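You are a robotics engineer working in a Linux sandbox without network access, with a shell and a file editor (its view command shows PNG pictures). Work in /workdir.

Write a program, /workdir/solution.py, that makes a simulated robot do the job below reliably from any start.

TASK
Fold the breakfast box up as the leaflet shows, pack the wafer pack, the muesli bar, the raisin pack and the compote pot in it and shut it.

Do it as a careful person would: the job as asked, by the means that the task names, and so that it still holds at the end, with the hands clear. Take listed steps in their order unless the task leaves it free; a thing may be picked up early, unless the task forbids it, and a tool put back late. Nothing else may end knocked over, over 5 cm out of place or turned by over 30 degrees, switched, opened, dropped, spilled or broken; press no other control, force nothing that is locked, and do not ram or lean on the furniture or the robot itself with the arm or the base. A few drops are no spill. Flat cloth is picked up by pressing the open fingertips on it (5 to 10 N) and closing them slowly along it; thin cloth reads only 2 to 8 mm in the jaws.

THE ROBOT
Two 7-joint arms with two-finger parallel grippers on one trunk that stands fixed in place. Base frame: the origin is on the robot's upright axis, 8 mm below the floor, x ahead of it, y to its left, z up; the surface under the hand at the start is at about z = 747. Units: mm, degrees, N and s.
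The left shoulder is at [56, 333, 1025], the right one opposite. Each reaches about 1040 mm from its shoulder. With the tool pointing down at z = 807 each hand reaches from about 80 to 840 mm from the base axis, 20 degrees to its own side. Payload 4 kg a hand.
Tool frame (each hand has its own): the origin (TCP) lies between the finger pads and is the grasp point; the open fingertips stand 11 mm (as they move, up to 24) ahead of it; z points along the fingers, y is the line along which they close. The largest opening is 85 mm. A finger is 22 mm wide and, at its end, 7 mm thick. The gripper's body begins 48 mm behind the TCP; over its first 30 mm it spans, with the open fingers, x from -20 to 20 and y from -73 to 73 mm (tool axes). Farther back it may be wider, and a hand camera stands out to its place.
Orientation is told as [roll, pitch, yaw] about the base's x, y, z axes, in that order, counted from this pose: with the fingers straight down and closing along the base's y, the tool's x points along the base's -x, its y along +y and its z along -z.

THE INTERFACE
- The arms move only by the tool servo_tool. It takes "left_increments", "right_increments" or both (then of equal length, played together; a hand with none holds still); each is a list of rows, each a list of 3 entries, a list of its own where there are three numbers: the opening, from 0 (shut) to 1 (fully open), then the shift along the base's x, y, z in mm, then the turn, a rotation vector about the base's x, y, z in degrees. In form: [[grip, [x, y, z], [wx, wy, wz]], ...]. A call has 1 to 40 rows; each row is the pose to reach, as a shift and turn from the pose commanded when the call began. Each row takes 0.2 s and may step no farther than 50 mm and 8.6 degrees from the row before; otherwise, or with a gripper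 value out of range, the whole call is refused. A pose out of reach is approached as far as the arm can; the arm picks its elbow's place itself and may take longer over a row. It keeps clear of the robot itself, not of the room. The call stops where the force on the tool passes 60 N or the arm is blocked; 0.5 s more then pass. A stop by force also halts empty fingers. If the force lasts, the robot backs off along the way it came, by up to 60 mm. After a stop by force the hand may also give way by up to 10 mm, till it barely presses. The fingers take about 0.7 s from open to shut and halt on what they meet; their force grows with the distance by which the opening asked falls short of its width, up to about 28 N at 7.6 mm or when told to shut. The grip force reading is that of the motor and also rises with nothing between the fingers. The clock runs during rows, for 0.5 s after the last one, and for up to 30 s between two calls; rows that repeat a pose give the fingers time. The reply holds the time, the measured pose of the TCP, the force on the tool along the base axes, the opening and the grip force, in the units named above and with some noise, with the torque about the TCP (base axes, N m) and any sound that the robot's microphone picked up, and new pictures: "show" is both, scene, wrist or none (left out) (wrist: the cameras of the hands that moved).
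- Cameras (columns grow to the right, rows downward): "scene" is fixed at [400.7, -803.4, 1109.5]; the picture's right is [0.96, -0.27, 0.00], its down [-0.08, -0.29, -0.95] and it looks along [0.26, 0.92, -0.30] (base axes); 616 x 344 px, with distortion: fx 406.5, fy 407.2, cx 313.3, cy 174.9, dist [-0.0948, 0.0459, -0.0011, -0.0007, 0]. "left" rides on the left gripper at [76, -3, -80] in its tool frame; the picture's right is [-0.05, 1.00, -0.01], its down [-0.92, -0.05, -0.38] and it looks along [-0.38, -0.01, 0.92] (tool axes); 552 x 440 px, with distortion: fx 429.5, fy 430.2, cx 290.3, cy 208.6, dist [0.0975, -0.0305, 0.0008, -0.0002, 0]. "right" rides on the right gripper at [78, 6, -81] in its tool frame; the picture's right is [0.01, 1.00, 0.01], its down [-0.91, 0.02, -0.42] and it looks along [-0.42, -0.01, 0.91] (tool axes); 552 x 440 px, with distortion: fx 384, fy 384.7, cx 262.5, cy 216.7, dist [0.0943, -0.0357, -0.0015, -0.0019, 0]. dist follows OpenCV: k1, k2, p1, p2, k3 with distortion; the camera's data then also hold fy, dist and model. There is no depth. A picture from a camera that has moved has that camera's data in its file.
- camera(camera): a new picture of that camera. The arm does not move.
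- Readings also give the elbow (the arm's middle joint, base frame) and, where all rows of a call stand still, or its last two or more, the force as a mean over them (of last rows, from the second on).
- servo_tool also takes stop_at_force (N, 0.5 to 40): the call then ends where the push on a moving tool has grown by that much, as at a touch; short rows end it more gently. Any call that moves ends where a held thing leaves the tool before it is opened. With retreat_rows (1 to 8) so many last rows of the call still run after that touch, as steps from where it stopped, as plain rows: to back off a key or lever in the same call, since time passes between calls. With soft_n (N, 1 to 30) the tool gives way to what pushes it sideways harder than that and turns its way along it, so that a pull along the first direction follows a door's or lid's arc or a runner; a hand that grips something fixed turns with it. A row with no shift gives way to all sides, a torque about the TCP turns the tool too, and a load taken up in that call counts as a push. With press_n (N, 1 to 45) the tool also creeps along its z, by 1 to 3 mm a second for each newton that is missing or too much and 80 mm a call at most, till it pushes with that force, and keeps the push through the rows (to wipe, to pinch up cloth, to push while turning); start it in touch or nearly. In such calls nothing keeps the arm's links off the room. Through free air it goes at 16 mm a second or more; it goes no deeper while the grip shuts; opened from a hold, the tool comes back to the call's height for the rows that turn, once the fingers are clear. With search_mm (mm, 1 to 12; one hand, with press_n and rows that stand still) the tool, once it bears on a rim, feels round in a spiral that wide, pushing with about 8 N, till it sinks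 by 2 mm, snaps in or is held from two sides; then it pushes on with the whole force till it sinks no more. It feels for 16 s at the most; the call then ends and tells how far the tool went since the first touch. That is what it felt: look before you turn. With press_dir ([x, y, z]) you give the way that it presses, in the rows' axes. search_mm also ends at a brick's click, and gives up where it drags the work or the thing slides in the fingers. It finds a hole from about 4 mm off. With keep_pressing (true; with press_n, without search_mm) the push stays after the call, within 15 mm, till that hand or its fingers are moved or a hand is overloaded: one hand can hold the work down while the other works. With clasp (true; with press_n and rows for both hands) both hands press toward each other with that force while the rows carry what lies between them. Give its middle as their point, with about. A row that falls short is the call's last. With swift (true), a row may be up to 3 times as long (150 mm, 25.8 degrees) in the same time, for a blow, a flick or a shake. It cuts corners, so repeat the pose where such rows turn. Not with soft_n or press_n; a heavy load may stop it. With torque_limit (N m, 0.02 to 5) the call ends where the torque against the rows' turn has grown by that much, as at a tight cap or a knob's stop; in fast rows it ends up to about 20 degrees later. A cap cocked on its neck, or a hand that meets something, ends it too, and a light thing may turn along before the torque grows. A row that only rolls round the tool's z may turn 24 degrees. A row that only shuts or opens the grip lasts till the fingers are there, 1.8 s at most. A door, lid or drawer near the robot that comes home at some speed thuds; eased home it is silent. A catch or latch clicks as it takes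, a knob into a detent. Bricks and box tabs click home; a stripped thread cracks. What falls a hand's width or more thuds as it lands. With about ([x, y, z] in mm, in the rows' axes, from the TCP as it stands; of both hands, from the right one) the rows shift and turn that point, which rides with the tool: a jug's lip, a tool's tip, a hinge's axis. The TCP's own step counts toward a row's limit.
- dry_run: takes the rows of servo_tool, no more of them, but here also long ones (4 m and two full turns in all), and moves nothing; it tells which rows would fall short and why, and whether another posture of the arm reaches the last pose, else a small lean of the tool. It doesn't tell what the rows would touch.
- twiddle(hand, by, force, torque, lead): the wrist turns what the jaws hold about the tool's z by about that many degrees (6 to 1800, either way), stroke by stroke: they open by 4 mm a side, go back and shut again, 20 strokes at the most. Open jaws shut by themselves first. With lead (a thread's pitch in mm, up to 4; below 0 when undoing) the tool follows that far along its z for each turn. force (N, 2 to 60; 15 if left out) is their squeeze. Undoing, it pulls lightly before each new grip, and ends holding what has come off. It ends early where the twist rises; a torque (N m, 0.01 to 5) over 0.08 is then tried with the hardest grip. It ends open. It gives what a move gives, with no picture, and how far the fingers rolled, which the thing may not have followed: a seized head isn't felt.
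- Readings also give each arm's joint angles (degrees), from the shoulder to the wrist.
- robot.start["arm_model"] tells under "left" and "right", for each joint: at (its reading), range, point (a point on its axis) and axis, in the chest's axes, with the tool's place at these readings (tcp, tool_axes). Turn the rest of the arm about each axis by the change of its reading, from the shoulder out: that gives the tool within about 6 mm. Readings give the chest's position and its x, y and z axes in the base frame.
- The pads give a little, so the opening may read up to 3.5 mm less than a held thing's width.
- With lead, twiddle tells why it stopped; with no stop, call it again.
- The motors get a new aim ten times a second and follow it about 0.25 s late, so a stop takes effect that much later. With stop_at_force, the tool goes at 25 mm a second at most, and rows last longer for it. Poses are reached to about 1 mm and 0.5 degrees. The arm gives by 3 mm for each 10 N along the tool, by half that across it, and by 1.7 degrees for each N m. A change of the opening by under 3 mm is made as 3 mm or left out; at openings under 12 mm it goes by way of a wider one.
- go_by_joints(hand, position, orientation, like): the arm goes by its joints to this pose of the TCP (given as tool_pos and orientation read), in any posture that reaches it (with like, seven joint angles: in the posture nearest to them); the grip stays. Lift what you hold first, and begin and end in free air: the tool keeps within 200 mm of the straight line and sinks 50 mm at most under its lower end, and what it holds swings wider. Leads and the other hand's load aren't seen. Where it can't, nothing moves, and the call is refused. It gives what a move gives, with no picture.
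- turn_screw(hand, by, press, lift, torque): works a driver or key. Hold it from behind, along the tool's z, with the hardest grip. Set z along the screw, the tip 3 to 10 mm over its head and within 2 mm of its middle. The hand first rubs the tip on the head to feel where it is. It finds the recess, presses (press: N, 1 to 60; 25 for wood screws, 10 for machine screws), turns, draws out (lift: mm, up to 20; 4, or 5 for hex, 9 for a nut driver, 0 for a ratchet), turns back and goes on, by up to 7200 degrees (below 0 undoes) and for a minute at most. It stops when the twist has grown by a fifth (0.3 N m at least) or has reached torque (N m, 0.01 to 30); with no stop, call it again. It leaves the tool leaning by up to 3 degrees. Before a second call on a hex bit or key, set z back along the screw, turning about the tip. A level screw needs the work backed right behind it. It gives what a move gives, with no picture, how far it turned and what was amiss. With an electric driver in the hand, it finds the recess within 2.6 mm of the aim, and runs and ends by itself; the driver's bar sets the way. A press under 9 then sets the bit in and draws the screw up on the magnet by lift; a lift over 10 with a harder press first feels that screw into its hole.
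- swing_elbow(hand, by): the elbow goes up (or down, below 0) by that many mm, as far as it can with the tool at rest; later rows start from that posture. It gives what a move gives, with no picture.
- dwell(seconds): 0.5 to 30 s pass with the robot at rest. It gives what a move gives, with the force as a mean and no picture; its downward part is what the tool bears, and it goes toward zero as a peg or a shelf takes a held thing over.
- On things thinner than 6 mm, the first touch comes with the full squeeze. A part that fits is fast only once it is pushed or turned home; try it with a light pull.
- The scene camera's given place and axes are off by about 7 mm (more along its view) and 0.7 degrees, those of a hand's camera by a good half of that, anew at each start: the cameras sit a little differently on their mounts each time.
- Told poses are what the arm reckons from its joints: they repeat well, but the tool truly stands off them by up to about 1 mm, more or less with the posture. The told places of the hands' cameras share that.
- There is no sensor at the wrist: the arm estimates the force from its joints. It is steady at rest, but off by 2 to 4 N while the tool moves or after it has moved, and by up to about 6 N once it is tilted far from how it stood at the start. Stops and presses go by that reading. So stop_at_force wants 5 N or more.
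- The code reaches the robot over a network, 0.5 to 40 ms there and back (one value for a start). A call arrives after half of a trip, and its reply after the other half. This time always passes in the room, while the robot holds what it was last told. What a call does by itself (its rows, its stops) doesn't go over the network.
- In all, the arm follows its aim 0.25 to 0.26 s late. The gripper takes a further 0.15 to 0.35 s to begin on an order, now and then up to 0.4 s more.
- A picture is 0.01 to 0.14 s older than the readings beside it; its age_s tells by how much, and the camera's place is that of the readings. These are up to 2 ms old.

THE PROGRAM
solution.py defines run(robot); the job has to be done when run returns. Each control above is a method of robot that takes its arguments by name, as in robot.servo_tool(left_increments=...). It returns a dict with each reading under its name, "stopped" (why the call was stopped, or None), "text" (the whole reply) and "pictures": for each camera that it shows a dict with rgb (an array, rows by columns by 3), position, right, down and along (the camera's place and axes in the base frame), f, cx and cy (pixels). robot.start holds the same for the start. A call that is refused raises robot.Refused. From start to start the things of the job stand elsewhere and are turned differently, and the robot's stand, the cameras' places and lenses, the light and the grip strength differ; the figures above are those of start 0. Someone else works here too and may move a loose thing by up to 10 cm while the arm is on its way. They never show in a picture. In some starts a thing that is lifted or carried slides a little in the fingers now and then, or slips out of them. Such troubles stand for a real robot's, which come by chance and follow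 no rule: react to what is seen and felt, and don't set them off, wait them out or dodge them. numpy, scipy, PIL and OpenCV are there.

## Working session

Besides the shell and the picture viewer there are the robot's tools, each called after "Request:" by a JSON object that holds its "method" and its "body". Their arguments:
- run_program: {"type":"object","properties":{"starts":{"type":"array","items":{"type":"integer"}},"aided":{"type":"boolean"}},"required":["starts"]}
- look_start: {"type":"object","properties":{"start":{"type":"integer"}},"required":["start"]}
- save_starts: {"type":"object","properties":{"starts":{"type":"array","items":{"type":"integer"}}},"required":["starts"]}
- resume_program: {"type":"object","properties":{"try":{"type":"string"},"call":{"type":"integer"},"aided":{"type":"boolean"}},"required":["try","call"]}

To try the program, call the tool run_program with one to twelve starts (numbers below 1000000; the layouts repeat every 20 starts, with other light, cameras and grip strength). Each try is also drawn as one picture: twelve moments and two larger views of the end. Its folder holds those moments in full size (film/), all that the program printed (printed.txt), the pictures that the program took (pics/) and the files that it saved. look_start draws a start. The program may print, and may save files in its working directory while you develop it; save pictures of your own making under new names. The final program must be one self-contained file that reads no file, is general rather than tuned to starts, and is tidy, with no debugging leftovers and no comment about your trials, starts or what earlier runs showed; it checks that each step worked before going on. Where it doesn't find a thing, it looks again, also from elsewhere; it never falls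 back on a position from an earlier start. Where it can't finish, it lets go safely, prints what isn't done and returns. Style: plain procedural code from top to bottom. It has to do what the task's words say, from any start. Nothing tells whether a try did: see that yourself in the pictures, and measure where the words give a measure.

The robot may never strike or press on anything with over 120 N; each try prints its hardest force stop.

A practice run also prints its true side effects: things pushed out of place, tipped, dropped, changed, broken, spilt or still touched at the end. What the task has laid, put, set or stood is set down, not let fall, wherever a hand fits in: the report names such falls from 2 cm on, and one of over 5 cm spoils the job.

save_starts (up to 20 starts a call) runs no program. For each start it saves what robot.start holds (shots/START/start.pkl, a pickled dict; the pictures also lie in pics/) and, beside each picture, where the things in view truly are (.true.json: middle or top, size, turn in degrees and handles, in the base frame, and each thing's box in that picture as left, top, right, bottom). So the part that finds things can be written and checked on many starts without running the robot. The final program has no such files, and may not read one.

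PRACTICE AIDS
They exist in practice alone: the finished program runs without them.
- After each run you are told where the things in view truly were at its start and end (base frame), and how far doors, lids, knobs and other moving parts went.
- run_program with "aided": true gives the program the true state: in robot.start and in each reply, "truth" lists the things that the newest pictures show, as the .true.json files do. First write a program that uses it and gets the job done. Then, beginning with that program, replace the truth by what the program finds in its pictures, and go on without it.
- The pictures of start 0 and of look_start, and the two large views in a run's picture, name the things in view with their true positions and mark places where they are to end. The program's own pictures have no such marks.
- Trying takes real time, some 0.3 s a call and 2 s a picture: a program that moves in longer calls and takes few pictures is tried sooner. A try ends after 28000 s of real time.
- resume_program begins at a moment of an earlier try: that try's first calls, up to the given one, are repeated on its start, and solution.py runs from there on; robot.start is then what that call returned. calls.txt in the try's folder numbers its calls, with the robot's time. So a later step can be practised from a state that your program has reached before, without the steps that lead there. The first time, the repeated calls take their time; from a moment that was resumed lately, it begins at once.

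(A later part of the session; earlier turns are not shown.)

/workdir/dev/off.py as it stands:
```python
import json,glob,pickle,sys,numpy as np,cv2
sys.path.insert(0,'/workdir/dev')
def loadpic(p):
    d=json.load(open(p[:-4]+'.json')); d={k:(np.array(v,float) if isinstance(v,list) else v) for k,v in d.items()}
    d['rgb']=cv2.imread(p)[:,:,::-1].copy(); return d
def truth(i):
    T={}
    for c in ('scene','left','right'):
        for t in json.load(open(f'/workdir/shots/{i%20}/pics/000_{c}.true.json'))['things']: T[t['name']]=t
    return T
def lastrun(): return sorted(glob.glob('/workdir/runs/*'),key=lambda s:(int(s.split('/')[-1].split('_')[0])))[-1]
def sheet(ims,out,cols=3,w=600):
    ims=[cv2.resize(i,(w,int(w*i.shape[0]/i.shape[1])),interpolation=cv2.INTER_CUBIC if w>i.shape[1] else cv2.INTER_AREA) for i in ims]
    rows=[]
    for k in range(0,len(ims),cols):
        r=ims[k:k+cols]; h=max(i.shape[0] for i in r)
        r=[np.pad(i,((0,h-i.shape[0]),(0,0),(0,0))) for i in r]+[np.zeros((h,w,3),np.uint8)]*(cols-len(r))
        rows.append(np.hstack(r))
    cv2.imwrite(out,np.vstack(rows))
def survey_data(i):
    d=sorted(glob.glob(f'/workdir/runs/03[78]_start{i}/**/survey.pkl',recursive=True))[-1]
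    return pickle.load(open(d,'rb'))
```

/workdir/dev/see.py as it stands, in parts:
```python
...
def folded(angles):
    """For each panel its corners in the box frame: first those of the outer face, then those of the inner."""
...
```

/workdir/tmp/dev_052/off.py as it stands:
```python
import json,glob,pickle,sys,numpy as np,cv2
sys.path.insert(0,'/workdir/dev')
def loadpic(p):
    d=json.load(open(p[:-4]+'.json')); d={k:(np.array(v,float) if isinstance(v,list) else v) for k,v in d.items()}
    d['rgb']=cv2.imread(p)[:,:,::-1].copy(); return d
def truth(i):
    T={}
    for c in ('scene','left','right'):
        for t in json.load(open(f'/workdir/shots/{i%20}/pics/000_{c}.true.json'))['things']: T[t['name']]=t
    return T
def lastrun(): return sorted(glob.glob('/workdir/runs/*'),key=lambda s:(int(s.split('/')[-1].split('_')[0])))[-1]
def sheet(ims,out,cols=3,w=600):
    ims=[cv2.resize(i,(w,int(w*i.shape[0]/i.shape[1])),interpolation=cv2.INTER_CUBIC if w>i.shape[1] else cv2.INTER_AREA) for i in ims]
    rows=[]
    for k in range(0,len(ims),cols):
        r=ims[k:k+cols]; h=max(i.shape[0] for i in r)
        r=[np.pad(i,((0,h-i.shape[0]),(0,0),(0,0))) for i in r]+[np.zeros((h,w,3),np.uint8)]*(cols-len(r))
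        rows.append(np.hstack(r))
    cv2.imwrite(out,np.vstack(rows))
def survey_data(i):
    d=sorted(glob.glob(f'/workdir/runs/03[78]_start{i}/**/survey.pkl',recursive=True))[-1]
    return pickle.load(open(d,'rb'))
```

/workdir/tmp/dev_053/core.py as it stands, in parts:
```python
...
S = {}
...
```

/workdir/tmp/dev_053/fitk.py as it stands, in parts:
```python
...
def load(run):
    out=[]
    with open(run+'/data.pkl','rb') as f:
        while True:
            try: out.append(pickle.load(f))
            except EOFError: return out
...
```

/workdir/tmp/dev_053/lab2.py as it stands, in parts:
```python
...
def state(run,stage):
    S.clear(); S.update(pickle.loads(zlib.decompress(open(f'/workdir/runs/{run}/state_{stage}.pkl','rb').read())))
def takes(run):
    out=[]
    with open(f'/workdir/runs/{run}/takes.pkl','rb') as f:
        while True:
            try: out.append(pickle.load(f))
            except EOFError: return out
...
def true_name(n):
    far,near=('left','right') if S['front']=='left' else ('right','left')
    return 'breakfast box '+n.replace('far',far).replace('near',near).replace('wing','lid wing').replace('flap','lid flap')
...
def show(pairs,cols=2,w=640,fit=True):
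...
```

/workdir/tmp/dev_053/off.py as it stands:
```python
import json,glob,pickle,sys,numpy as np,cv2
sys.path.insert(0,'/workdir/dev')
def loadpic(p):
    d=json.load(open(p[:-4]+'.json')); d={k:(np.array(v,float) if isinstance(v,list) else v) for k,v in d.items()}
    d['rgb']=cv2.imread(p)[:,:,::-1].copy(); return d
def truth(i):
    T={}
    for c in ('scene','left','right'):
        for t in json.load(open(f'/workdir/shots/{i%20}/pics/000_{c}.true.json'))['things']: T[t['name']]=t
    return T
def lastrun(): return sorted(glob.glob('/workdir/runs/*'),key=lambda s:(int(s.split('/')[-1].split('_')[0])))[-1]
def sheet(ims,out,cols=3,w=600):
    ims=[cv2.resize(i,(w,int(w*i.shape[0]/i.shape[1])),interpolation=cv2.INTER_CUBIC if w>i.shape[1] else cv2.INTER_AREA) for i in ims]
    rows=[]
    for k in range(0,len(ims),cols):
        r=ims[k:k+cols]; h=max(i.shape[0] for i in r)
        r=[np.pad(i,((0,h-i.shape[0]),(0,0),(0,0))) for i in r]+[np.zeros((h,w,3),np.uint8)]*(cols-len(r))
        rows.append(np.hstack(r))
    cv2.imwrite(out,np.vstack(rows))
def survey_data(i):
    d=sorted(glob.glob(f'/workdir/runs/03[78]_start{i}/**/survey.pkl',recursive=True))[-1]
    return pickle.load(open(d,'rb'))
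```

```bash
cd /workdir && cat dev/see.py
```

```text
# ---------------------------------------------------------------- pictures

def robot_balls(own):
    """Balls (centre, radius) that cover both arms as they stand; of the hand own, just the fingers."""
    balls = []
    for hand in HANDS:
        tcp, axes = told_pose(S["last"], hand)
        opening = min(85.0, S["last"][hand + "_opening"])
        local = [(0, s * (opening / 2 + out), tip_reach(opening) - back, r) for s in (-1, 1)
                 for out, back, r in ((5, 5, 15), (6, 16, 15), (7, 28, 15), (16, 48, 26), (18, 70, 28))]
        if hand != own:
            local += [(0, 0, -z, 52) for z in range(80, 320, 33)] + [(78, y, -95, 36) for y in (-30, 0, 30)] + [(-45, 0, -95, 36)]
            wrist, elbow = tcp - WRIST * axes[:, 2], np.array(S["last"][hand + "_elbow"], float)
            balls += [(*(wrist + (elbow - wrist) * t), 62) for t in np.linspace(0, 1, 9)]
        balls += [(*(tcp + axes @ b[:3]), b[3]) for b in local]
    return np.array(balls)


def corrected(pic):
    """The picture with its camera shifted (mm) and turned (mrad), in the camera's own axes, as it was found to sit."""
    (position, axes), fix = pic["told"], S["fix"][pic["camera"]]
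    right, down, along = cv2.Rodrigues(np.asarray(fix[3:], float) / 1000)[0] @ axes
    return {**pic, "position": position + fix[:3] @ axes, "right": right, "down": down, "along": along}


def prepared(pic, camera):
    axes = np.array([pic["right"], pic["down"], pic["along"]], float)
    pic = {**pic, "camera": camera, "told": (np.array(pic["position"], float), axes)}
    rgb = cv2.GaussianBlur(pic["rgb"].astype(np.float32), (0, 0), 0.7) + 12
    r, g, b = np.log(rgb).transpose(2, 0, 1)
    pic["tint"], pic["light"] = np.dstack([r - b, g - (r + b) / 2]), np.log(rgb.mean(2))
    rows, cols = r.shape
    grid = np.dstack(np.meshgrid(np.arange(1.5, cols, 4), np.arange(1.5, rows, 4)))
    balls = robot_balls(camera)
    to_ball = balls[:, :3] - pic["told"][0]
    far = np.linalg.norm(to_ball, axis=1)
    hit = rays(pic, grid.reshape(-1, 2)) @ to_ball.T > np.sqrt(np.maximum(far ** 2 - balls[:, 3] ** 2, 1))
    pic["open"] = cv2.resize((~hit.any(1)).reshape(grid.shape[:2]).astype(np.float32), (cols, rows))
    pic["open"][[0, 1, -2, -1]] = pic["open"][:, [0, 1, -2, -1]] = 0
    return corrected(pic)


def take(camera):
    return prepared(S["robot"].camera(camera=camera)["pictures"][camera], camera)


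def rays(pic, pixels):
    matrix = np.array([[pic["f"], 0, pic["cx"]], [0, pic.get("fy", pic["f"]), pic["cy"]], [0, 0, 1]], float)
    flat = cv2.undistortPoints(np.asarray(pixels, float)[:, None], matrix, np.array(pic.get("dist", np.zeros(5)), float))[:, 0]
    out = np.c_[flat, np.ones(len(flat))] @ np.array([pic["right"], pic["down"], pic["along"]], float)
    return out / np.linalg.norm(out, axis=1, keepdims=True)


def sample(image, pixels):
    pixels = np.asarray(pixels, np.float32)
    if pixels.ndim == 2:
        return sample(image, pixels[None])[0]
    return cv2.remap(image, pixels[..., 0], pixels[..., 1], cv2.INTER_LINEAR, borderValue=0)


def level_grid(middle, half, cell, z):
    xs, ys = (middle[k] + np.arange(-half[k], half[k] + cell / 2, cell) for k in (0, 1))
    return np.dstack([*np.meshgrid(xs, ys, indexing="ij"), np.full((len(xs), len(ys)), z)])


def learn_table_tint(pics):
    """The commonest tint on the work top, for each camera: all colours are told against it."""
    grid = level_grid((600, 0), (220, 560), 5, S["table"])
    for camera in {p["camera"] for p in pics}:
        tints = []
        for pic in (p for p in pics if p["camera"] == camera):
            pixels = project(pic, grid)
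            tints.append(sample(cv2.blur(pic["tint"], (3, 3)), pixels)[(sample(pic["open"], pixels) > 0.99) & (sample(pic["light"], pixels) > 4.2)])
        tints = np.vstack(tints)
        tints = tints[tints[:, 0] < np.percentile(tints[:, 0], 15) + 0.15]
        S["grey"][camera] = np.median(tints, 0)


def tint(pic):
    return pic["tint"] - S["grey"][pic["camera"]].astype(np.float32)


def learn_card_tint(pics):
    for camera in HANDS:
        warm = []
        for pic in (corrected(p) for p in pics if p["camera"] == camera):
            card = draw_solids(pic["light"].shape, [project(pic, world(c)) for c in folded({}).values()])
            warm.append(tint(pic)[..., 0][card * pic["open"] > 0.9])
        S["brown"][camera] = np.median(np.concatenate(warm))


def card_map(pic):
    """About 1 on brown card and 0 on the table."""
    warm, green = tint(pic).transpose(2, 0, 1)
    return np.clip(np.minimum(warm / S["brown"].get(pic["camera"], 0.34), 1.15) - 6 * np.maximum(np.abs(green - 0.15 * warm) - 0.12, 0), 0, None).astype(np.float32)


# ---------------------------------------------------------------- the box

def set_box(x, y, yaw):
    """The box frame: u away from the robot, v toward the front wall, w up from the table."""
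    v = np.array([-np.sin(np.radians(yaw)), np.cos(np.radians(yaw)), 0])
    S["box"] = np.array([x, y, yaw], float)
    S["origin"], S["axes"] = np.array([x, y, S["table"]]), np.column_stack([np.cross(v, W) * np.sign(v[1] or 1), v, W])
    S["front"], S["back"] = HANDS if v[1] >= 0 else HANDS[::-1]


def world(points):
    return S["origin"] + np.asarray(points, float) @ S["axes"].T


def in_box(points):
    return (np.asarray(points, float) - S["origin"]) @ S["axes"]


def folded(angles):
    """For each panel its corners in the box frame: first those of the outer face, then those of the inner."""
    frames, corners = {None: (np.eye(3), np.zeros(3))}, {}
    for name, (parent, out, at, outline) in PANELS.items():
        turn, shift = frames[parent]
        if angles.get(name):
            step, pivot = rot(np.cross(out, W), angles[name]), out * at + 1.5 * W
            turn, shift = turn @ step, shift + turn @ (pivot - step @ pivot)
        frames[name] = turn, shift
        corners[name] = np.array([(*p, w) for w in (0, 3) for p in outline]) @ turn.T + shift
    return corners


def draw_solids(shape, solids):
    mask = np.zeros(shape, np.float32)
    for pixels in solids:
        cv2.fillConvexPoly(mask, cv2.convexHull(np.round(np.clip(pixels, -2000, 2000) * 16).astype(np.int32)), 1, shift=4)
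    return mask


def outline_matches(pic, search):
    """Points of the box's outline, each with the pixel nearby where the card really ends and the normal; and how many are in view."""
    mask = draw_solids(pic["light"].shape, [project(pic, world(c)) for c in folded(S["angles"]).values()])
    weights, pixels, normals = rim_points(pic, PANELS)
    steps = np.arange(-search - 3, search + 3.1, 0.5)
    lines = pixels[:, None] + steps[:, None] * normals[:, None]
    beyond = pixels[:, None] + np.array([2, 3, 5, 8])[:, None] * normals[:, None]
    seen = (sample(mask, beyond).max(1) < 0.5) & (sample(pic["open"], lines).min(1) > 0.9)
    mean = cv2.blur(sample(card_map(pic), lines), (5, 1))
    inner, outer = mean[:, 3:-9], mean[:, 9:-3]
    drop = inner - outer
    k = np.clip((drop * (1 - 0.3 * (steps[6:-6] / search) ** 2)).argmax(1), 1, drop.shape[1] - 2)
    i = np.arange(len(k))
    a, b, c = drop[i, k - 1], drop[i, k], drop[i, k + 1]
    offset = steps[k + 6] + 0.5 * np.clip((c - a) / (2 * np.maximum(2 * b - a - c, 1e-3)), -1, 1)
    good = seen & (b > 0.3) & (outer[i, k] < 0.5)
    return weights[good], (pixels + offset[:, None] * normals)[good], normals[good], (good | seen & over_table(pic, pixels)).sum()


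def fit_box(pics, cameras=(), searches=(14, 6, 3), height=False):
    """Fits the box's place and its loose creases to its outline; also the mounts of these cameras and the table's height if asked.
    Gives the share of the outline that was found where it should be, or 0 if too little of it is in view."""
    loose = [name for name, angle in S["angles"].items() if abs(angle) > 3 and name not in S["locked"]]
    expected = np.r_[S["box"], S["table"], [S["angles"][name] for name in loose], np.zeros(6 * len(cameras))]
    stiff = np.r_[0.1, 0.1, 0.3, 0.1, [0.3] * len(loose), [0.6, 0.6, 0.6, 0.3, 0.3, 0.3] * len(cameras)]
    x = np.concatenate([expected[:4 + len(loose)], *[S["fix"][c] for c in cameras]])

    def misses(x):
        S["table"] = x[3] if height else expected[3]
        set_box(*x[:3])
        S["angles"].update(zip(loose, x[4:]))
        S["fix"].update(zip(cameras, x[4 + len(loose):].reshape(-1, 6).copy()))
        corners = box_corners()
        return np.concatenate([((project(corrected(p), m[0] @ corners) - m[1]) * m[2]).sum(1) for p, m in zip(pics, matches)])

    for search in searches:
        matches = [outline_matches(corrected(p), search) for p in pics]
        if sum(len(m[0]) for m in matches) < 25:
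            return 0.0
        for _ in range(4):
            slopes = np.column_stack([misses(x + 0.01 * e) for e in np.eye(len(x))])
            off = misses(x)
            weight = 1 / np.sqrt(1 + (off / (search / 5)) ** 2)
            slopes = np.vstack([(slopes - off[:, None]) / 0.01 * weight[:, None], np.diag(stiff)])
            x = x - np.linalg.lstsq(slopes, np.r_[off * weight, stiff * (x - expected)], rcond=None)[0]
        off = misses(x)
    doubt = np.sqrt(np.diag(np.linalg.inv(slopes.T @ slopes))[:3]) * [1, 1, 2.5]
    return (doubt.max() < 1 or bool(cameras)) * (np.abs(off) < 1.5).sum() / sum(m[3] for m in matches)


def box_corners():
    return world(np.vstack(list(folded(S["angles"]).values())))


def rim_points(pic, names):
    """Points round these panels' outlines in the picture: as weights on the box's corners, as pixels, and the outward normals."""
    corners = box_corners()
    flat, each = project(pic, corners).astype(np.float32), np.eye(len(corners))
    weights, ways, first = [], [], 0
    for name, (*_, outline) in PANELS.items():
        ring = first + cv2.convexHull(flat[first:first + 2 * len(outline)], returnPoints=False)[:, 0]
        first += 2 * len(outline)
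        for a, b in zip(ring, np.roll(ring, -1)) if name in names else ():
            n = int(np.linalg.norm(corners[b] - corners[a]) / 5)
            weights.append(each[a] + np.outer((np.arange(n) + 0.5) / max(n, 1), each[b] - each[a]))
            ways.append(np.tile(unit(corners[b] - corners[a]), (n, 1)))
    weights = np.vstack(weights)
    pixels = project(pic, weights @ corners)
    way = project(pic, weights @ corners + np.vstack(ways)) - pixels
    return weights, pixels, way[:, ::-1] * [1, -1] / (np.linalg.norm(way, axis=1, keepdims=True) + 1e-9)


def measure(pic, name, least, most):
    """The angle of that panel's crease at which its outline, with all that hangs on it, lies best on the picture's edges
    and on the dashes that the flutes make along a cut."""
    names, card, scores = [name], card_map(pic), {}
    for other, (parent, *_) in PANELS.items():
        names += [other] * (parent in names)
    for angle in np.arange(least, most, 1.0):
        S["angles"][name] = angle
        _, pixels, normals = rim_points(pic, names)
        edge = np.max([contrast(pic, pixels + k * normals, normals) for k in (-1.5, -0.5, 0.5)], 0)
        flutes = contrast(pic, pixels - 2 * normals, normals[:, ::-1] * [1, -1])
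        fits = (np.minimum(edge / 0.08, 1) + np.minimum(flutes / 0.04, 1)) * (sample(card, pixels - 2.5 * normals) > 0.4) - 0.5
        scores[angle] = (fits * sample(pic["open"], pixels)).sum()
    S["angles"][name] = max(scores, key=scores.get)
    return S["angles"][name]


def search_box(pics, yaws):
    """Puts the box where its shadow, as each camera would cast it on the table, covers the card best."""
    cell, (x0, y0, _) = 5, S["box"]
    grid = level_grid((x0, y0), (650, 750), cell, S["table"])
    maps = []
    for pic in pics:
        pixels = project(pic, grid)
        maps.append(sample((2 * np.clip(2 * card_map(pic) - 0.5, 0, 1) - 1) * pic["open"], pixels))
    best, solids = (-np.inf, None), folded(S["angles"]).values()
    for yaw in yaws:
        set_box(x0, y0, yaw)
        score = 0
        for pic, seen in zip(pics, maps) if any(S["angles"].values()) else [(pics[0], np.clip(sum(maps), -1, 1))]:
            eye = pic["position"] - S["origin"]
            cast = [eye + (c @ S["axes"].T - eye) * eye[2] / np.maximum(eye[2] - c[:, 2:], 20) for c in solids]
            mask = draw_solids((161, 161), [c[:, 1::-1] / cell + 80 for c in cast])
            pattern = 2.5 * mask - 1.5 * cv2.dilate(mask, np.ones((9, 9))) - 0.6 * cv2.erode(mask, np.ones((13, 13)))
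            score = score + cv2.matchTemplate(seen, pattern, cv2.TM_CCORR)
        i, j = np.unravel_index(score.argmax(), score.shape)
        best = max(best, (score[i, j], (*grid[i + 80, j + 80, :2], yaw)))
    set_box(*best[1])


# ---------------------------------------------------------------- the table

def slopes_of(pic):
    """Slopes of the three colours along the picture's columns and rows, as shares of the brightness thereabouts."""
    if "slopes" not in pic:
        rgb = cv2.GaussianBlur(pic["rgb"].astype(np.float32), (0, 0), 0.8)
        level = cv2.GaussianBlur(rgb.mean(2), (0, 0), 8)[..., None] + 20
        pic["slopes"] = [cv2.Sobel(rgb, cv2.CV_32F, *d, scale=1 / 8) / level for d in ((1, 0), (0, 1))]
    return pic["slopes"]


def contrast(pic, pixels, normals):
    across, down = slopes_of(pic)
    return np.linalg.norm(sample(across, pixels) * normals[..., :1] + sample(down, pixels) * normals[..., 1:], axis=-1) / 1.7


def to_map(points):
    return ((np.asarray(points, float)[..., :2] - MAP_CORNER) / MAP_CELL)[..., ::-1]


def over_table(pic, pixels):
    """Which of these pixels have the work top behind them, as far as it is mapped."""
    if "top" not in S:
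        return np.ones(len(pixels), bool)
    sight = rays(pic, pixels)
    spots = pic["position"] + sight * (S["table"] - pic["position"][2]) / np.minimum(sight[:, 2:], -0.05)
    return sample(S["top"].astype(np.float32), to_map(spots)) > 0.9


def disc(radius):
    n = 2 * int(round(radius / MAP_CELL)) + 1
    return cv2.getStructuringElement(cv2.MORPH_ELLIPSE, (n, n))


def plain(pic):
    """Pixels that show nothing but smooth table."""
    smooth = np.hypot(*[cv2.GaussianBlur(s.mean(2), (0, 0), 0.7) for s in slopes_of(pic)]) < 0.022
    return smooth & (np.linalg.norm(cv2.blur(tint(pic), (5, 5)), axis=2) < 0.1)


def bare_beside(pics, grid, known):
    """The cells of bare table that join up with the known ones."""
    top = np.zeros_like(known)
    for pic in pics:
        bare = sample(plain(pic) * pic["open"], project(pic, grid)) > 0.9
        labels = cv2.connectedComponents(cv2.erode(bare.astype(np.uint8), disc(10)))[1]
        beside = np.bincount(labels[known > 0], minlength=labels.max() + 1) > 30
        top |= cv2.dilate((beside[labels] & (labels > 0)).astype(np.uint8), disc(14))
    return top


def map_table(pics):
    """Maps the work top round the flat blank (top), all beyond its near edge (inside), and its other borders (fence)."""
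    grid = level_grid(MAP_CORNER + MAP_HALF, MAP_HALF, MAP_CELL, S["table"])
    blank = draw_solids(grid.shape[:2], [to_map(world(c)) for c in folded({}).values()]).astype(np.uint8)
    top = bare_beside(pics, grid, cv2.dilate(blank, disc(26)))
    point, normal = near_edge(top)
    depth = (grid - point) @ normal
    seamless = [{**{k: v for k, v in p.items() if k != "slopes"}, "rgb": cv2.medianBlur(p["rgb"], 15)} for p in pics]
    top |= bare_beside(seamless, grid, cv2.erode(top, disc(20))) * (np.abs(grid[..., 1]) > 400)
    top = cv2.morphologyEx(np.pad(top | cv2.dilate(blank, disc(10)), 40), cv2.MORPH_CLOSE, disc(60))[40:-40, 40:-40]
    S["inside"], S["top"] = depth > 0, (top > 0) & (depth > 0)
    border = grid[(top > cv2.erode(top, disc(2))) & (depth > 60)][::8]
    S["fence"] = np.vstack([border + w * W for w in range(20, 260, 40)])


def near_edge(top):
    """The table's near edge as a point and the normal into the table."""
    columns = np.flatnonzero(top.any(0))
    rim = MAP_CORNER + MAP_CELL * np.c_[top.argmax(0)[columns], columns]
    best = (-np.inf,)
    for angle in np.radians(np.arange(-30, 30, 0.5)):
        depth = rim @ [np.cos(angle), np.sin(angle)]
        for at in np.percentile(depth, [5, 15, 30, 45]):
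            best = max(best, ((np.abs(depth - at) < 5).sum() - (depth < at - 15).sum(), at, angle))
    normal = np.array([np.cos(best[2]), np.sin(best[2]), 0])
    return best[1] * normal, normal


# ---------------------------------------------------------------- the food

def food_corners(name, place, floor=0.0):
    """place: x, y, the heading of its length in degrees, length, width, height."""
    x, y, yaw, length, width, height = place
    if name == POT:
        ring = [(np.cos(a) * width / 2, np.sin(a) * width / 2) for a in np.arange(20) * np.pi / 10]
    else:
        ring = [(a * length / 2, b * width / 2) for a, b in ((1, 1), (-1, 1), (-1, -1), (1, -1))]
    return np.array([(*p, w) for w in (0, height) for p in ring]) @ rot(W, yaw).T + [x, y, S["table"] + floor]


def colour_map(pic, name):
    warm, green = tint(pic).transpose(2, 0, 1)
    off = np.abs((np.degrees(np.arctan2(green, warm)) - FOOD[name][1] + 180) % 360 - 180)
    strength = np.clip((np.hypot(warm, green) - 0.1) / 0.2, 0, 1) * np.clip((24 - off) / 8, 0, 1)
    return (strength * (pic["light"] > 3.6) * pic["open"]).astype(np.float32)


def colour_spots(pics, name):
    """Up to three places on the table where the pictures show this food's colour."""
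    grid = level_grid(MAP_CORNER + MAP_HALF, MAP_HALF, 4, S["table"] + FOOD[name][0][2])
    seen = [cv2.GaussianBlur(sample(colour_map(p, name), project(p, grid)), (0, 0), 3.5) for p in pics]
    on_top = sample(cv2.dilate(S["top"].astype(np.float32), np.ones((41, 41))), to_map(grid))
    score = (np.max(seen, 0) + 0.2 * np.sum(seen, 0)) * (0.25 + 0.75 * on_top)
    spots = []
    while len(spots) < 3 and score.max() > 0.05:
        spots.append(grid[np.unravel_index(score.argmax(), score.shape)])
        score[np.linalg.norm(grid - spots[-1], axis=2) < 80] = 0
    return spots


def food_marks(name, scale):
    """Points along the rim of the food's top and of its white label, with their normals; and points on its coloured part."""
    length, width, _ = np.array(FOOD[name][0]) * scale
    if name == POT:
        normals = np.exp(2j * np.pi * np.arange(200) / 200)
        return np.r_[0.5 * normals, 0.39 * normals] * width, np.r_[normals, normals], 0.445 * width * normals
    along, across = np.arange(-length / 2, length / 2, 0.5), 1j * np.arange(-width / 2, width / 2, 0.25)
    points = np.concatenate([along + 1j * k * width for k in (-0.5, -0.1, 0.5)] + [across + k * length for k in (-0.5, 0.5)])
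    return points, np.where(np.arange(len(points)) < 3 * len(along), 1j, 1), np.r_[along, along + 0.42j * width]


def edge_field(pic, grid, cell):
    """The direction of the edges on this grid, as complex numbers of twice the angle and a size below 1."""
    pixels = project(pic, grid)
    rgb = sample(cv2.GaussianBlur(pic["rgb"].astype(np.float32), (0, 0), 0.5 * cell), pixels)
    level = cv2.GaussianBlur(rgb.mean(2), (0, 0), 6 / cell)[..., None] + 20
    slope = (cv2.Sobel(rgb, cv2.CV_32F, 0, 1) + 1j * cv2.Sobel(rgb, cv2.CV_32F, 1, 0)) / (8 * cell * level)
    return (slope ** 2).mean(2) / ((np.abs(slope) ** 2).mean(2) + 0.04 ** 2)


def fit_food(pics, name, spot, reach=34, floor=0.0):
    """The food's likeliest place within reach of spot, and how well its edges and colour fit there (0 to about 1)."""
    size = np.array(FOOD[name][0])
    best = (0.0, spot[0], spot[1], 0.0, 1.0)
    for cell, reach, yaws, scales in ((2.0, reach, range(0, 360, 4), (-0.045, 0, 0.045)), (0.8, 4, range(-3, 4), np.arange(-3, 4) * 0.015)):
        n = int((np.hypot(*size[:2]) * 0.55 + 2) / cell)
        grid = level_grid(best[1:3], [cell * (n + int(reach / cell))] * 2, cell, S["table"] + floor + size[2])
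        seen, count = 0, np.zeros(grid.shape[:2])
        for pic in pics:
            shown = sample(cv2.erode(pic["open"], np.ones((5, 5))), project(pic, grid))
            if shown.mean() > 0.2:
                edges = edge_field(pic, grid, cell)
                seen = seen + np.dstack([edges.real, edges.imag, sample(colour_map(pic, name), project(pic, grid))]) * shown[..., None]
                count += shown
        if not count.any():
            return None, 0.0
        seen, tried = (seen / np.maximum(count, 1)[..., None]).astype(np.float32), []
        for scale in best[4] + np.array(scales):
            points, normals, coloured = food_marks(name, scale)
            for yaw in best[3] + np.array([0] if name == POT else yaws):
                turn, pattern = np.exp(1j * np.radians(yaw)), np.zeros((2 * n + 1, 2 * n + 1, 3), np.float32)
                twice = (normals * turn) ** 2
                for at, value in ((points * turn, np.c_[twice.real, twice.imag, 0 * twice.real]), (coloured * turn, np.array([0, 0, 0.3]))):
                    np.add.at(pattern, (np.round(at.real / cell).astype(int) + n, np.round(at.imag / cell).astype(int) + n), value / len(at))
                score = cv2.matchTemplate(seen, pattern, cv2.TM_CCORR)
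                i, j = np.unravel_index(score.argmax(), score.shape)
                tried.append((score[i, j], *grid[i + n, j + n, :2], yaw, scale))
        best = max(tried)
    return np.array([*best[1:4], *size[:2] * best[4], size[2]]), best[0]
```

```bash
cd /workdir && python3 - <<'E'
import sys; sys.path.insert(0,'dev')
from lab2 import *
import glob
for d in sorted(glob.glob('runs/05[35]_*'),key=lambda s:int(s.split('start')[1])):
    run=d[5:]; state(run,'raise_lid'); out=[]
    for t in takes(run):
        if t['call']>S['calls'] and 'see_packed' in t['where'] and 'breakfast box lid flap' in t['truth']:
            a=t['S']['angles']; top=folded(a)['flap'][:,2].max()
            T=t['truth']; ta={k:T[true_name(k)]['now'] for k in ('back wall','lid','flap')}
            out.append((round(top),round(folded({**a,**ta})['flap'][:,2].max())))
    o=np.array(out); print(run,'model top',o[:,0].min(),o[:,0].max(),'true',o[:,1].min(),o[:,1].max(),'last',{k:round(a[k]) for k in ta},ta)
E
grep -h -B1 -A3 'thud' runs/05[35]_*/log.txt | grep '^m set_down' | cut -c1-150; grep -n 'set_down:4\|compot' runs/055_start14/log.txt | tail -12 | cut -c1-150
```

```text
053_start0 model top 196 214 true 61 200 last {'back wall': 45, 'lid': 8, 'flap': 49} {'back wall': 39.7, 'lid': 7.5, 'flap': 46.5}
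053_start1 model top 203 206 true 59 59 last {'back wall': 41, 'lid': 8, 'flap': 50} {'back wall': 0.0, 'lid': 7.4, 'flap': 44.6}
053_start2 model top 190 195 true 200 201 last {'back wall': 36, 'lid': 8, 'flap': 50} {'back wall': 40.1, 'lid': 7.3, 'flap': 44.7}
053_start3 model top 190 200 true 58 59 last {'back wall': 36, 'lid': 8, 'flap': 49} {'back wall': 0.0, 'lid': 7.1, 'flap': 45.0}
053_start4 model top 198 203 true 200 202 last {'back wall': 39, 'lid': 8, 'flap': 47} {'back wall': 39.6, 'lid': 7.5, 'flap': 45.2}
053_start5 model top 205 209 true 60 201 last {'back wall': 42, 'lid': 8, 'flap': 50} {'back wall': 39.5, 'lid': 7.3, 'flap': 46.5}
053_start6 model top 199 203 true 61 62 last {'back wall': 39, 'lid': 8, 'flap': 50} {'back wall': 0.0, 'lid': 7.7, 'flap': 48.0}
053_start7 model top 196 199 true 58 59 last {'back wall': 38, 'lid': 8, 'flap': 51} {'back wall': 0.0, 'lid': 7.0, 'flap': 46.3}
053_start8 model top 200 202 true 60 61 last {'back wall': 39, 'lid': 8, 'flap': 48} {'back wall': 0.0, 'lid': 6.9, 'flap': 50.8}
053_start9 model top 198 204 true 59 60 last {'back wall': 39, 'lid': 8, 'flap': 50} {'back wall': 0.0, 'lid': 7.4, 'flap': 44.6}
055_start10 model top 197 200 true 58 59 last {'back wall': 38, 'lid': 8, 'flap': 49} {'back wall': 0.0, 'lid': 7.2, 'flap': 44.0}
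055_start11 model top 195 199 true 60 196 last {'back wall': 38, 'lid': 8, 'flap': 50} {'back wall': 38.9, 'lid': 6.9, 'flap': 47.0}
055_start12 model top 197 200 true 61 199 last {'back wall': 38, 'lid': 8, 'flap': 51} {'back wall': 39.3, 'lid': 7.9, 'flap': 45.5}
055_start13 model top 199 202 true 198 200 last {'back wall': 40, 'lid': 8, 'flap': 50} {'back wall': 39.3, 'lid': 7.3, 'flap': 46.2}
055_start14 model top 154 198 true 60 180 last {'back wall': 24, 'lid': 8, 'flap': 51} {'back wall': 29.0, 'lid': 7.0, 'flap': 44.8}
055_start15 model top 200 206 true 58 59 last {'back wall': 40, 'lid': 8, 'flap': 49} {'back wall': 0.0, 'lid': 7.2, 'flap': 45.1}
055_start16 model top 198 201 true 61 198 last {'back wall': 39, 'lid': 8, 'flap': 48} {'back wall': 39.2, 'lid': 7.4, 'flap': 48.8}
055_start17 model top 199 202 true 60 60 last {'back wall': 40, 'lid': 8, 'flap': 47} {'back wall': 0.0, 'lid': 7.1, 'flap': 48.9}
055_start18 model top 203 209 true 60 61 last {'back wall': 42, 'lid': 8, 'flap': 49} {'back wall': 0.0, 'lid': 7.2, 'flap': 49.8}
055_start19 model top 198 201 true 57 198 last {'back wall': 39, 'lid': 8, 'flap': 48} {'back wall': 39.3, 'lid': 7.0, 'flap': 44.8}
m set_down:4<pack:11 c465 t=812 l[124.2, -188.6, 210.7] F[-1, 1, 0] o28.9 g0
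331:!! set_down:4<pack:11 stopped in row 21 (left hand): the held thing left the tool; the commanded pose is now the measured one
362:m set_down:4<pack:11 c526 t=904 l[38.0, -0.3, 42.6] F[0, 0, 1] o30.0 g2
414:m set_down:4<pack:11 c602 t=1010 r[5.6, -49.8, 40.4] F[0, 1, 0] o38.4 g4
424:f pick_up:8<pack:4 c615 compot q=1.25 [466, -487, 0, 52, 52] uv[-2.8, 364.3] err [-0.0, 0.2] w-1.3
440:m set_down:4<pack:11 c659 t=1087 r[5.4, 17.7, 40.4] F[-1, 0, -1] o50.4 g0
446:f see_packed:3<pack:14 c672 compot q=0.22 [485, -120, 0, 56, 56] uv[-7.3, -3.3] err [21.8, 177.1] w3.4
449:f spot_food:2<close_up:6 c675 compot q=0.76 [464, -289, 0, 54, 54] uv[-17.6, 167.0] err [1.0, 7.8] w1.1
453:f pick_up:8<pack:4 c679 compot q=0.78 [467, -297, 0, 54, 54] uv[-13.9, 174.8] err [4.2, -0.2] w1.1
455:f pick_up:8<pack:4 c681 compot q=0.82 [468, -298, 0, 55, 55] uv[-13.1, 175.5] err [5.0, -1.0] w1.9
483:m set_down:4<pack:11 c761 t=1220 r[5.9, 15.9, 40.3] F[1, 0, -1] o51.2 g2
490:f see_packed:3<pack:14 c771 compot q=0.82 [493, -140, 0, 51, 51] uv[2.6, 17.0] err [1.6, -0.5] w-2.1
499:f see_packed:3<pack_food:9 c777 compot q=0.83 [492, -140, 0, 51, 51] uv[2.0, 17.1] err [1.2, -0.5] w-2.1
```

```bash
cd /workdir && python3 - <<'E'
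import sys; sys.path.insert(0,'dev')
from lab2 import *
run='055_start14'; state(run,'raise_lid')
for t in takes(run):
    if t['call']>S['calls']-6:
        a=t['S']['angles']; T=t['truth']
        print(t['call'],t['where'][:30],t['camera'],{k:round(a.get(k,0)) for k in ('back wall','lid','flap')},round(folded(a)['flap'][:,2].max()),[T[true_name(k)]['now'] for k in ('back wall','lid','flap')],T['breakfast box lid']['centre'])
show([(run,474),(run,536),(run,538),(run,545)],fit=True)
E
```

```text
353 look_at_box:17<raise_lid:8 right {'back wall': 40, 'lid': 8, 'flap': 51} 201 [0.0, 7.7, 44.8] [507.0, 88.0, 836.0]
357 pick_up:8<pack:4 left {'back wall': 39, 'lid': 8, 'flap': 51} 198 [0.0, 7.7, 44.8] [507.0, 88.0, 836.0]
411 look_at_box:17<see_packed:2 right {'back wall': 39, 'lid': 8, 'flap': 51} 198 [0.0, 7.7, 44.8] [507.0, 88.0, 836.0]
413 look_at_box:17<see_packed:2 right {'back wall': 38, 'lid': 8, 'flap': 51} 197 [0.0, 7.7, 44.8] [507.0, 88.0, 836.0]
418 look_at_box:17<see_packed:2 right {'back wall': 38, 'lid': 8, 'flap': 51} 195 [0.0, 7.7, 44.8] [507.0, 88.0, 836.0]
421 pick_up:8<pack:4 left {'back wall': 37, 'lid': 8, 'flap': 51} 193 [0.0, 7.7, 44.8] [507.0, 88.0, 836.0]
474 look_at_box:17<see_packed:2 right {'back wall': 37, 'lid': 8, 'flap': 51} 193 [0.0, 7.7, 44.8] [507.0, 88.0, 836.0]
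477 close_up:6<find_food:7 left {'back wall': 36, 'lid': 8, 'flap': 51} 191 [40.1, 7.6, 44.8] [505.0, 89.0, 835.0]
481 pick_up:8<pack:4 left {'back wall': 36, 'lid': 8, 'flap': 51} 191 [33.1, 7.0, 44.8] [504.0, 86.0, 822.0]
536 look_at_box:17<see_packed:2 right {'back wall': 36, 'lid': 8, 'flap': 51} 191 [33.1, 7.0, 44.8] [504.0, 86.0, 822.0]
538 look_at_box:17<see_packed:2 right {'back wall': 29, 'lid': 8, 'flap': 51} 170 [33.1, 7.0, 44.8] [504.0, 86.0, 822.0]
540 look_at_box:17<see_packed:2 right {'back wall': 27, 'lid': 8, 'flap': 51} 164 [28.9, 7.0, 44.8] [504.0, 86.0, 822.0]
545 look_at_box:17<see_packed:2 right {'back wall': 26, 'lid': 8, 'flap': 51} 162 [28.9, 7.0, 44.8] [504.0, 86.0, 822.0]
547 look_at_box:17<see_packed:2 right {'back wall': 26, 'lid': 8, 'flap': 51} 162 [28.9, 7.0, 44.8] [504.0, 86.0, 822.0]
549 look_at_box:17<see_packed:2 right {'back wall': 26, 'lid': 8, 'flap': 51} 162 [28.9, 7.0, 44.8] [504.0, 86.0, 822.0]
554 look_at_box:17<see_packed:2 right {'back wall': 26, 'lid': 8, 'flap': 51} 161 [29.0, 7.0, 44.8] [504.0, 86.0, 822.0]
557 pick_up:8<pack:4 right {'back wall': 26, 'lid': 8, 'flap': 51} 160 [29.0, 7.0, 44.8] [504.0, 86.0, 822.0]
612 look_at_box:17<see_packed:2 right {'back wall': 26, 'lid': 8, 'flap': 51} 160 [29.0, 7.0, 44.8] [504.0, 86.0, 822.0]
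615 pick_up:8<pack:4 right {'back wall': 26, 'lid': 8, 'flap': 51} 160 [29.0, 7.0, 44.8] [504.0, 86.0, 822.0]
672 look_at_box:17<see_packed:2 right {'back wall': 26, 'lid': 8, 'flap': 51} 160 [29.0, 7.0, 44.8] [504.0, 86.0, 822.0]
675 close_up:6<find_food:7 right {'back wall': 25, 'lid': 8, 'flap': 51} 157 [29.0, 7.0, 44.8] [504.0, 86.0, 822.0]
679 pick_up:8<pack:4 right {'back wall': 25, 'lid': 8, 'flap': 51} 157 [29.0, 7.0, 44.8] [504.0, 86.0, 822.0]
681 pick_up:8<pack:4 right {'back wall': 25, 'lid': 8, 'flap': 51} 157 [29.0, 7.0, 44.8] [504.0, 86.0, 822.0]
771 look_at_box:17<see_packed:2 right {'back wall': 25, 'lid': 8, 'flap': 51} 157 [29.0, 7.0, 44.8] [504.0, 86.0, 822.0]
773 look_at_box:17<see_packed:2 right {'back wall': 25, 'lid': 8, 'flap': 51} 157 [29.0, 7.0, 44.8] [504.0, 86.0, 822.0]
775 look_at_box:17<see_packed:2 right {'back wall': 25, 'lid': 8, 'flap': 51} 156 [29.0, 7.0, 44.8] [504.0, 86.0, 822.0]
777 look_at_box:17<see_packed:2 right {'back wall': 24, 'lid': 8, 'flap': 51} 154 [29.0, 7.0, 44.8] [504.0, 86.0, 822.0]
779 look_at_box:17<see_packed:2 right {'back wall': 24, 'lid': 8, 'flap': 51} 154 [29.0, 7.0, 44.8] [504.0, 86.0, 822.0]
797 look_at_box:17<is_shut:5 right {'back wall': 88, 'lid': 92, 'flap': 88} 55 [29.0, 93.1, 86.7] [493.0, -123.0, 792.0]
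800 is_shut:8<shut_lid:4 left {'back wall': 88, 'lid': 92, 'flap': 88} 55 [87.9, 93.1, 86.7] [493.0, -123.0, 792.0]
055_start14 474 0.88 {'far front ear': 90, 'far back ear': 83, 'far side': 90, 'near front ear': 90, 'near back ear': 84, 'near side': 90, 'front wall': 90, 'wall top': 90, 'inner wall': 90, 'flap': 51, 'far wing': 98, 'near wing': 97, 'back wall': 37, 'lid': 8}
055_start14 536 0.0 {'far front ear': 90, 'far back ear': 83, 'far side': 90, 'near front ear': 90, 'near back ear': 84, 'near side': 90, 'front wall': 90, 'wall top': 90, 'inner wall': 90, 'flap': 51, 'far wing': 98, 'near wing': 97, 'back wall': 33, 'lid': 8}
055_start14 538 0.9 {'far front ear': 90, 'far back ear': 83, 'far side': 90, 'near front ear': 90, 'near back ear': 84, 'near side': 90, 'front wall': 90, 'wall top': 90, 'inner wall': 90, 'flap': 51, 'far wing': 98, 'near wing': 97, 'back wall': 29, 'lid': 8}
055_start14 545 0.84 {'far front ear': 90, 'far back ear': 83, 'far side': 90, 'near front ear': 90, 'near back ear': 84, 'near side': 90, 'front wall': 90, 'wall top': 90, 'inner wall': 90, 'flap': 51, 'far wing': 98, 'near wing': 97, 'back wall': 26, 'lid': 8}
```

View /workdir/tmp/a.png

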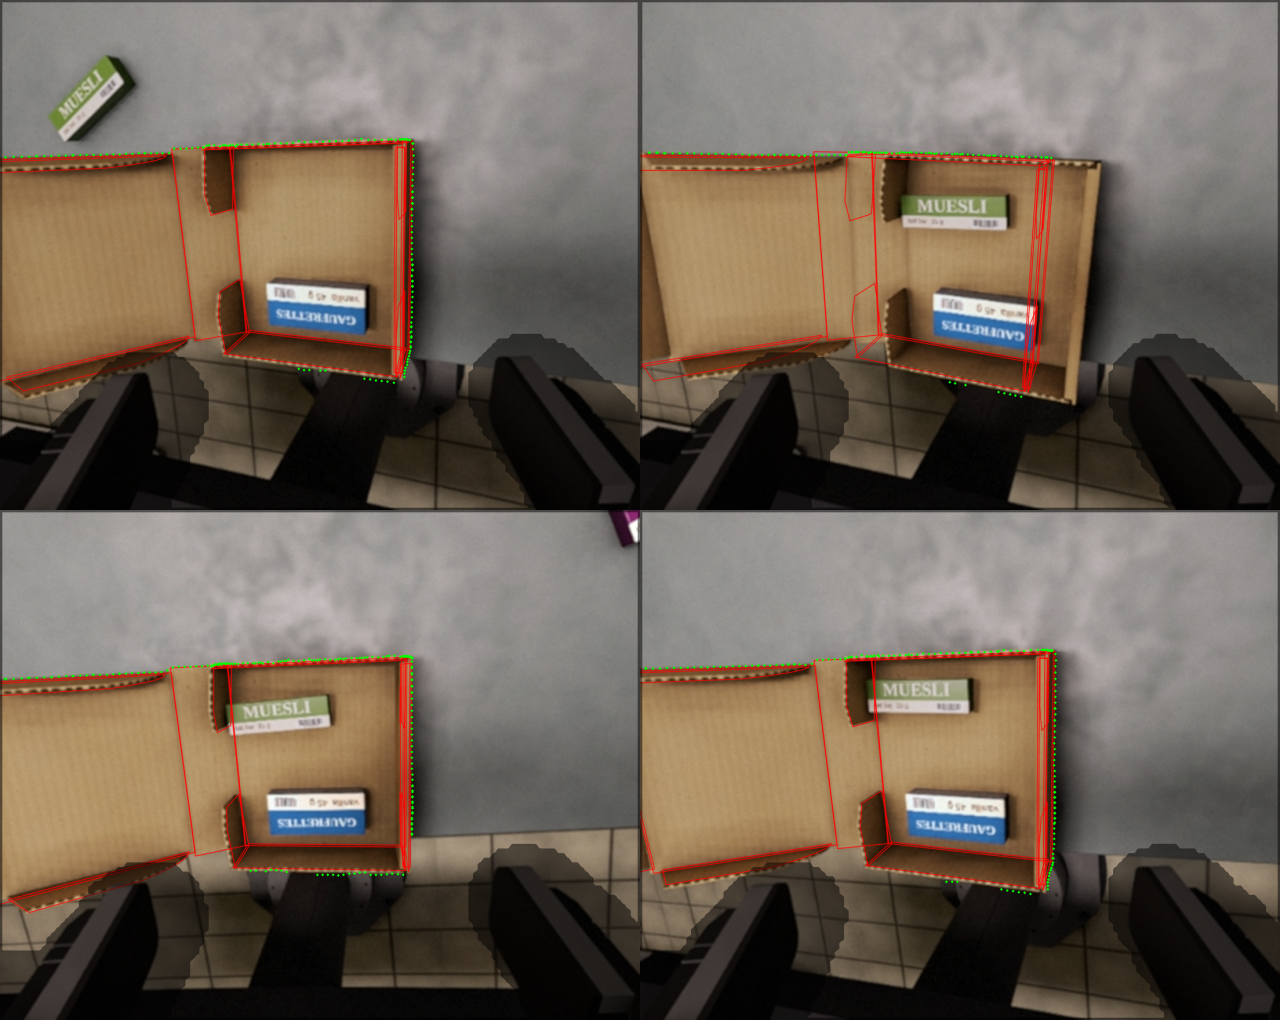

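```bash
cd /workdir && ls tmp/*.png pics | head -60; ls runs | head -30; grep -n 'left the tool\|thud' runs/05[35]_*/log.txt | grep -v 'crease\|squeeze\|raise_\|roll_\|lift_lid\|tuck\|push_back' | cut -c1-170; grep -H 'm set_down:4.* g0' runs/05[35]_*/log.txt | cut -c1-150
```

```text
tmp/a.png
tmp/b.png
tmp/m0.png
tmp/m1.png

pics:
002_start0
003_start0
004_start0
005_start1
006_start1
007_start1
008_start1
009_start1
010_start1
011_start1
012_start1
013_start1
014_start1
015_start11
016_start11
017_start11
018_start11
019_start11
020_start11
021_start11
022_start11
023_start11
024_start11
025_start11
026_start11
027_start11
028_start11
029_start11
030_start11
031_start11
runs/053_start4/log.txt:385:!h set_down:7<pack:11 stopped in row 7 (left hand): the held thing left the tool; the commanded pose is now the measured one
runs/053_start4/log.txt:387:!! set_down:7<pack:11 stopped in row 7 (left hand): the held thing left the tool; the commanded pose is now the measured one
runs/055_start13/log.txt:357:!h set_down:4<pack:11 stopped in row 9 (left hand): the held thing left the tool; the commanded pose is now the measured one
runs/055_start13/log.txt:359:!! set_down:4<pack:11 stopped in row 9 (left hand): the held thing left the tool; the commanded pose is now the measured one
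runs/055_start14/log.txt:328:!h set_down:4<pack:11 stopped in row 21 (left hand): the held thing left the tool; the commanded pose is now the measured one
runs/055_start14/log.txt:330:!! set_down:4<pack:11 heard: thud
runs/055_start14/log.txt:331:!! set_down:4<pack:11 stopped in row 21 (left hand): the held thing left the tool; the commanded pose is now the measured one
runs/053_start8/log.txt:m set_down:4<park:12 c82 t=146 l[-78.7, 379.8, 36.9] F[0, -1, 0] o41.6 g0
runs/055_start13/log.txt:m set_down:4<pack:11 c515 t=867 l[121.6, 213.5, 72.9] F[-2, 0, 1] o32.0 g0
runs/055_start14/log.txt:m set_down:4<pack:11 c401 t=718 l[-31.9, -0.6, 40.8] F[-2, 0, -1] o43.6 g0
runs/055_start14/log.txt:m set_down:4<pack:11 c465 t=812 l[124.2, -188.6, 210.7] F[-1, 1, 0] o28.9 g0
runs/055_start14/log.txt:m set_down:4<pack:11 c659 t=1087 r[5.4, 17.7, 40.4] F[-1, 0, -1] o50.4 g0
```

```bash
cd /workdir && python3 - <<'E'
import cv2,glob,numpy as np
im=cv2.imread(sorted(glob.glob('runs/055_start13/film/*'))[0]); print(im.shape, sorted(glob.glob('runs/055_start13/film/*'))[:3])
import pickle
def takes(d):
    out=[]
    with open(d+'/takes.pkl','rb') as f:
        while True:
            try: out.append(pickle.load(f))
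            except EOFError: return out
ims=[]
for r in ('053_start0','053_start1','055_start13'):
    T=takes('runs/'+r); ims.append(np.hstack([cv2.imdecode(T[k]['png'],1)[:,:,::-1] for k in (2,3)]))
cv2.imwrite('tmp/a.png',np.vstack(ims)[:880])
E
```

```text
(400, 640, 3) ['runs/055_start13/film/00_0s.png', 'runs/055_start13/film/01_50s.png', 'runs/055_start13/film/02_89s.png']
```

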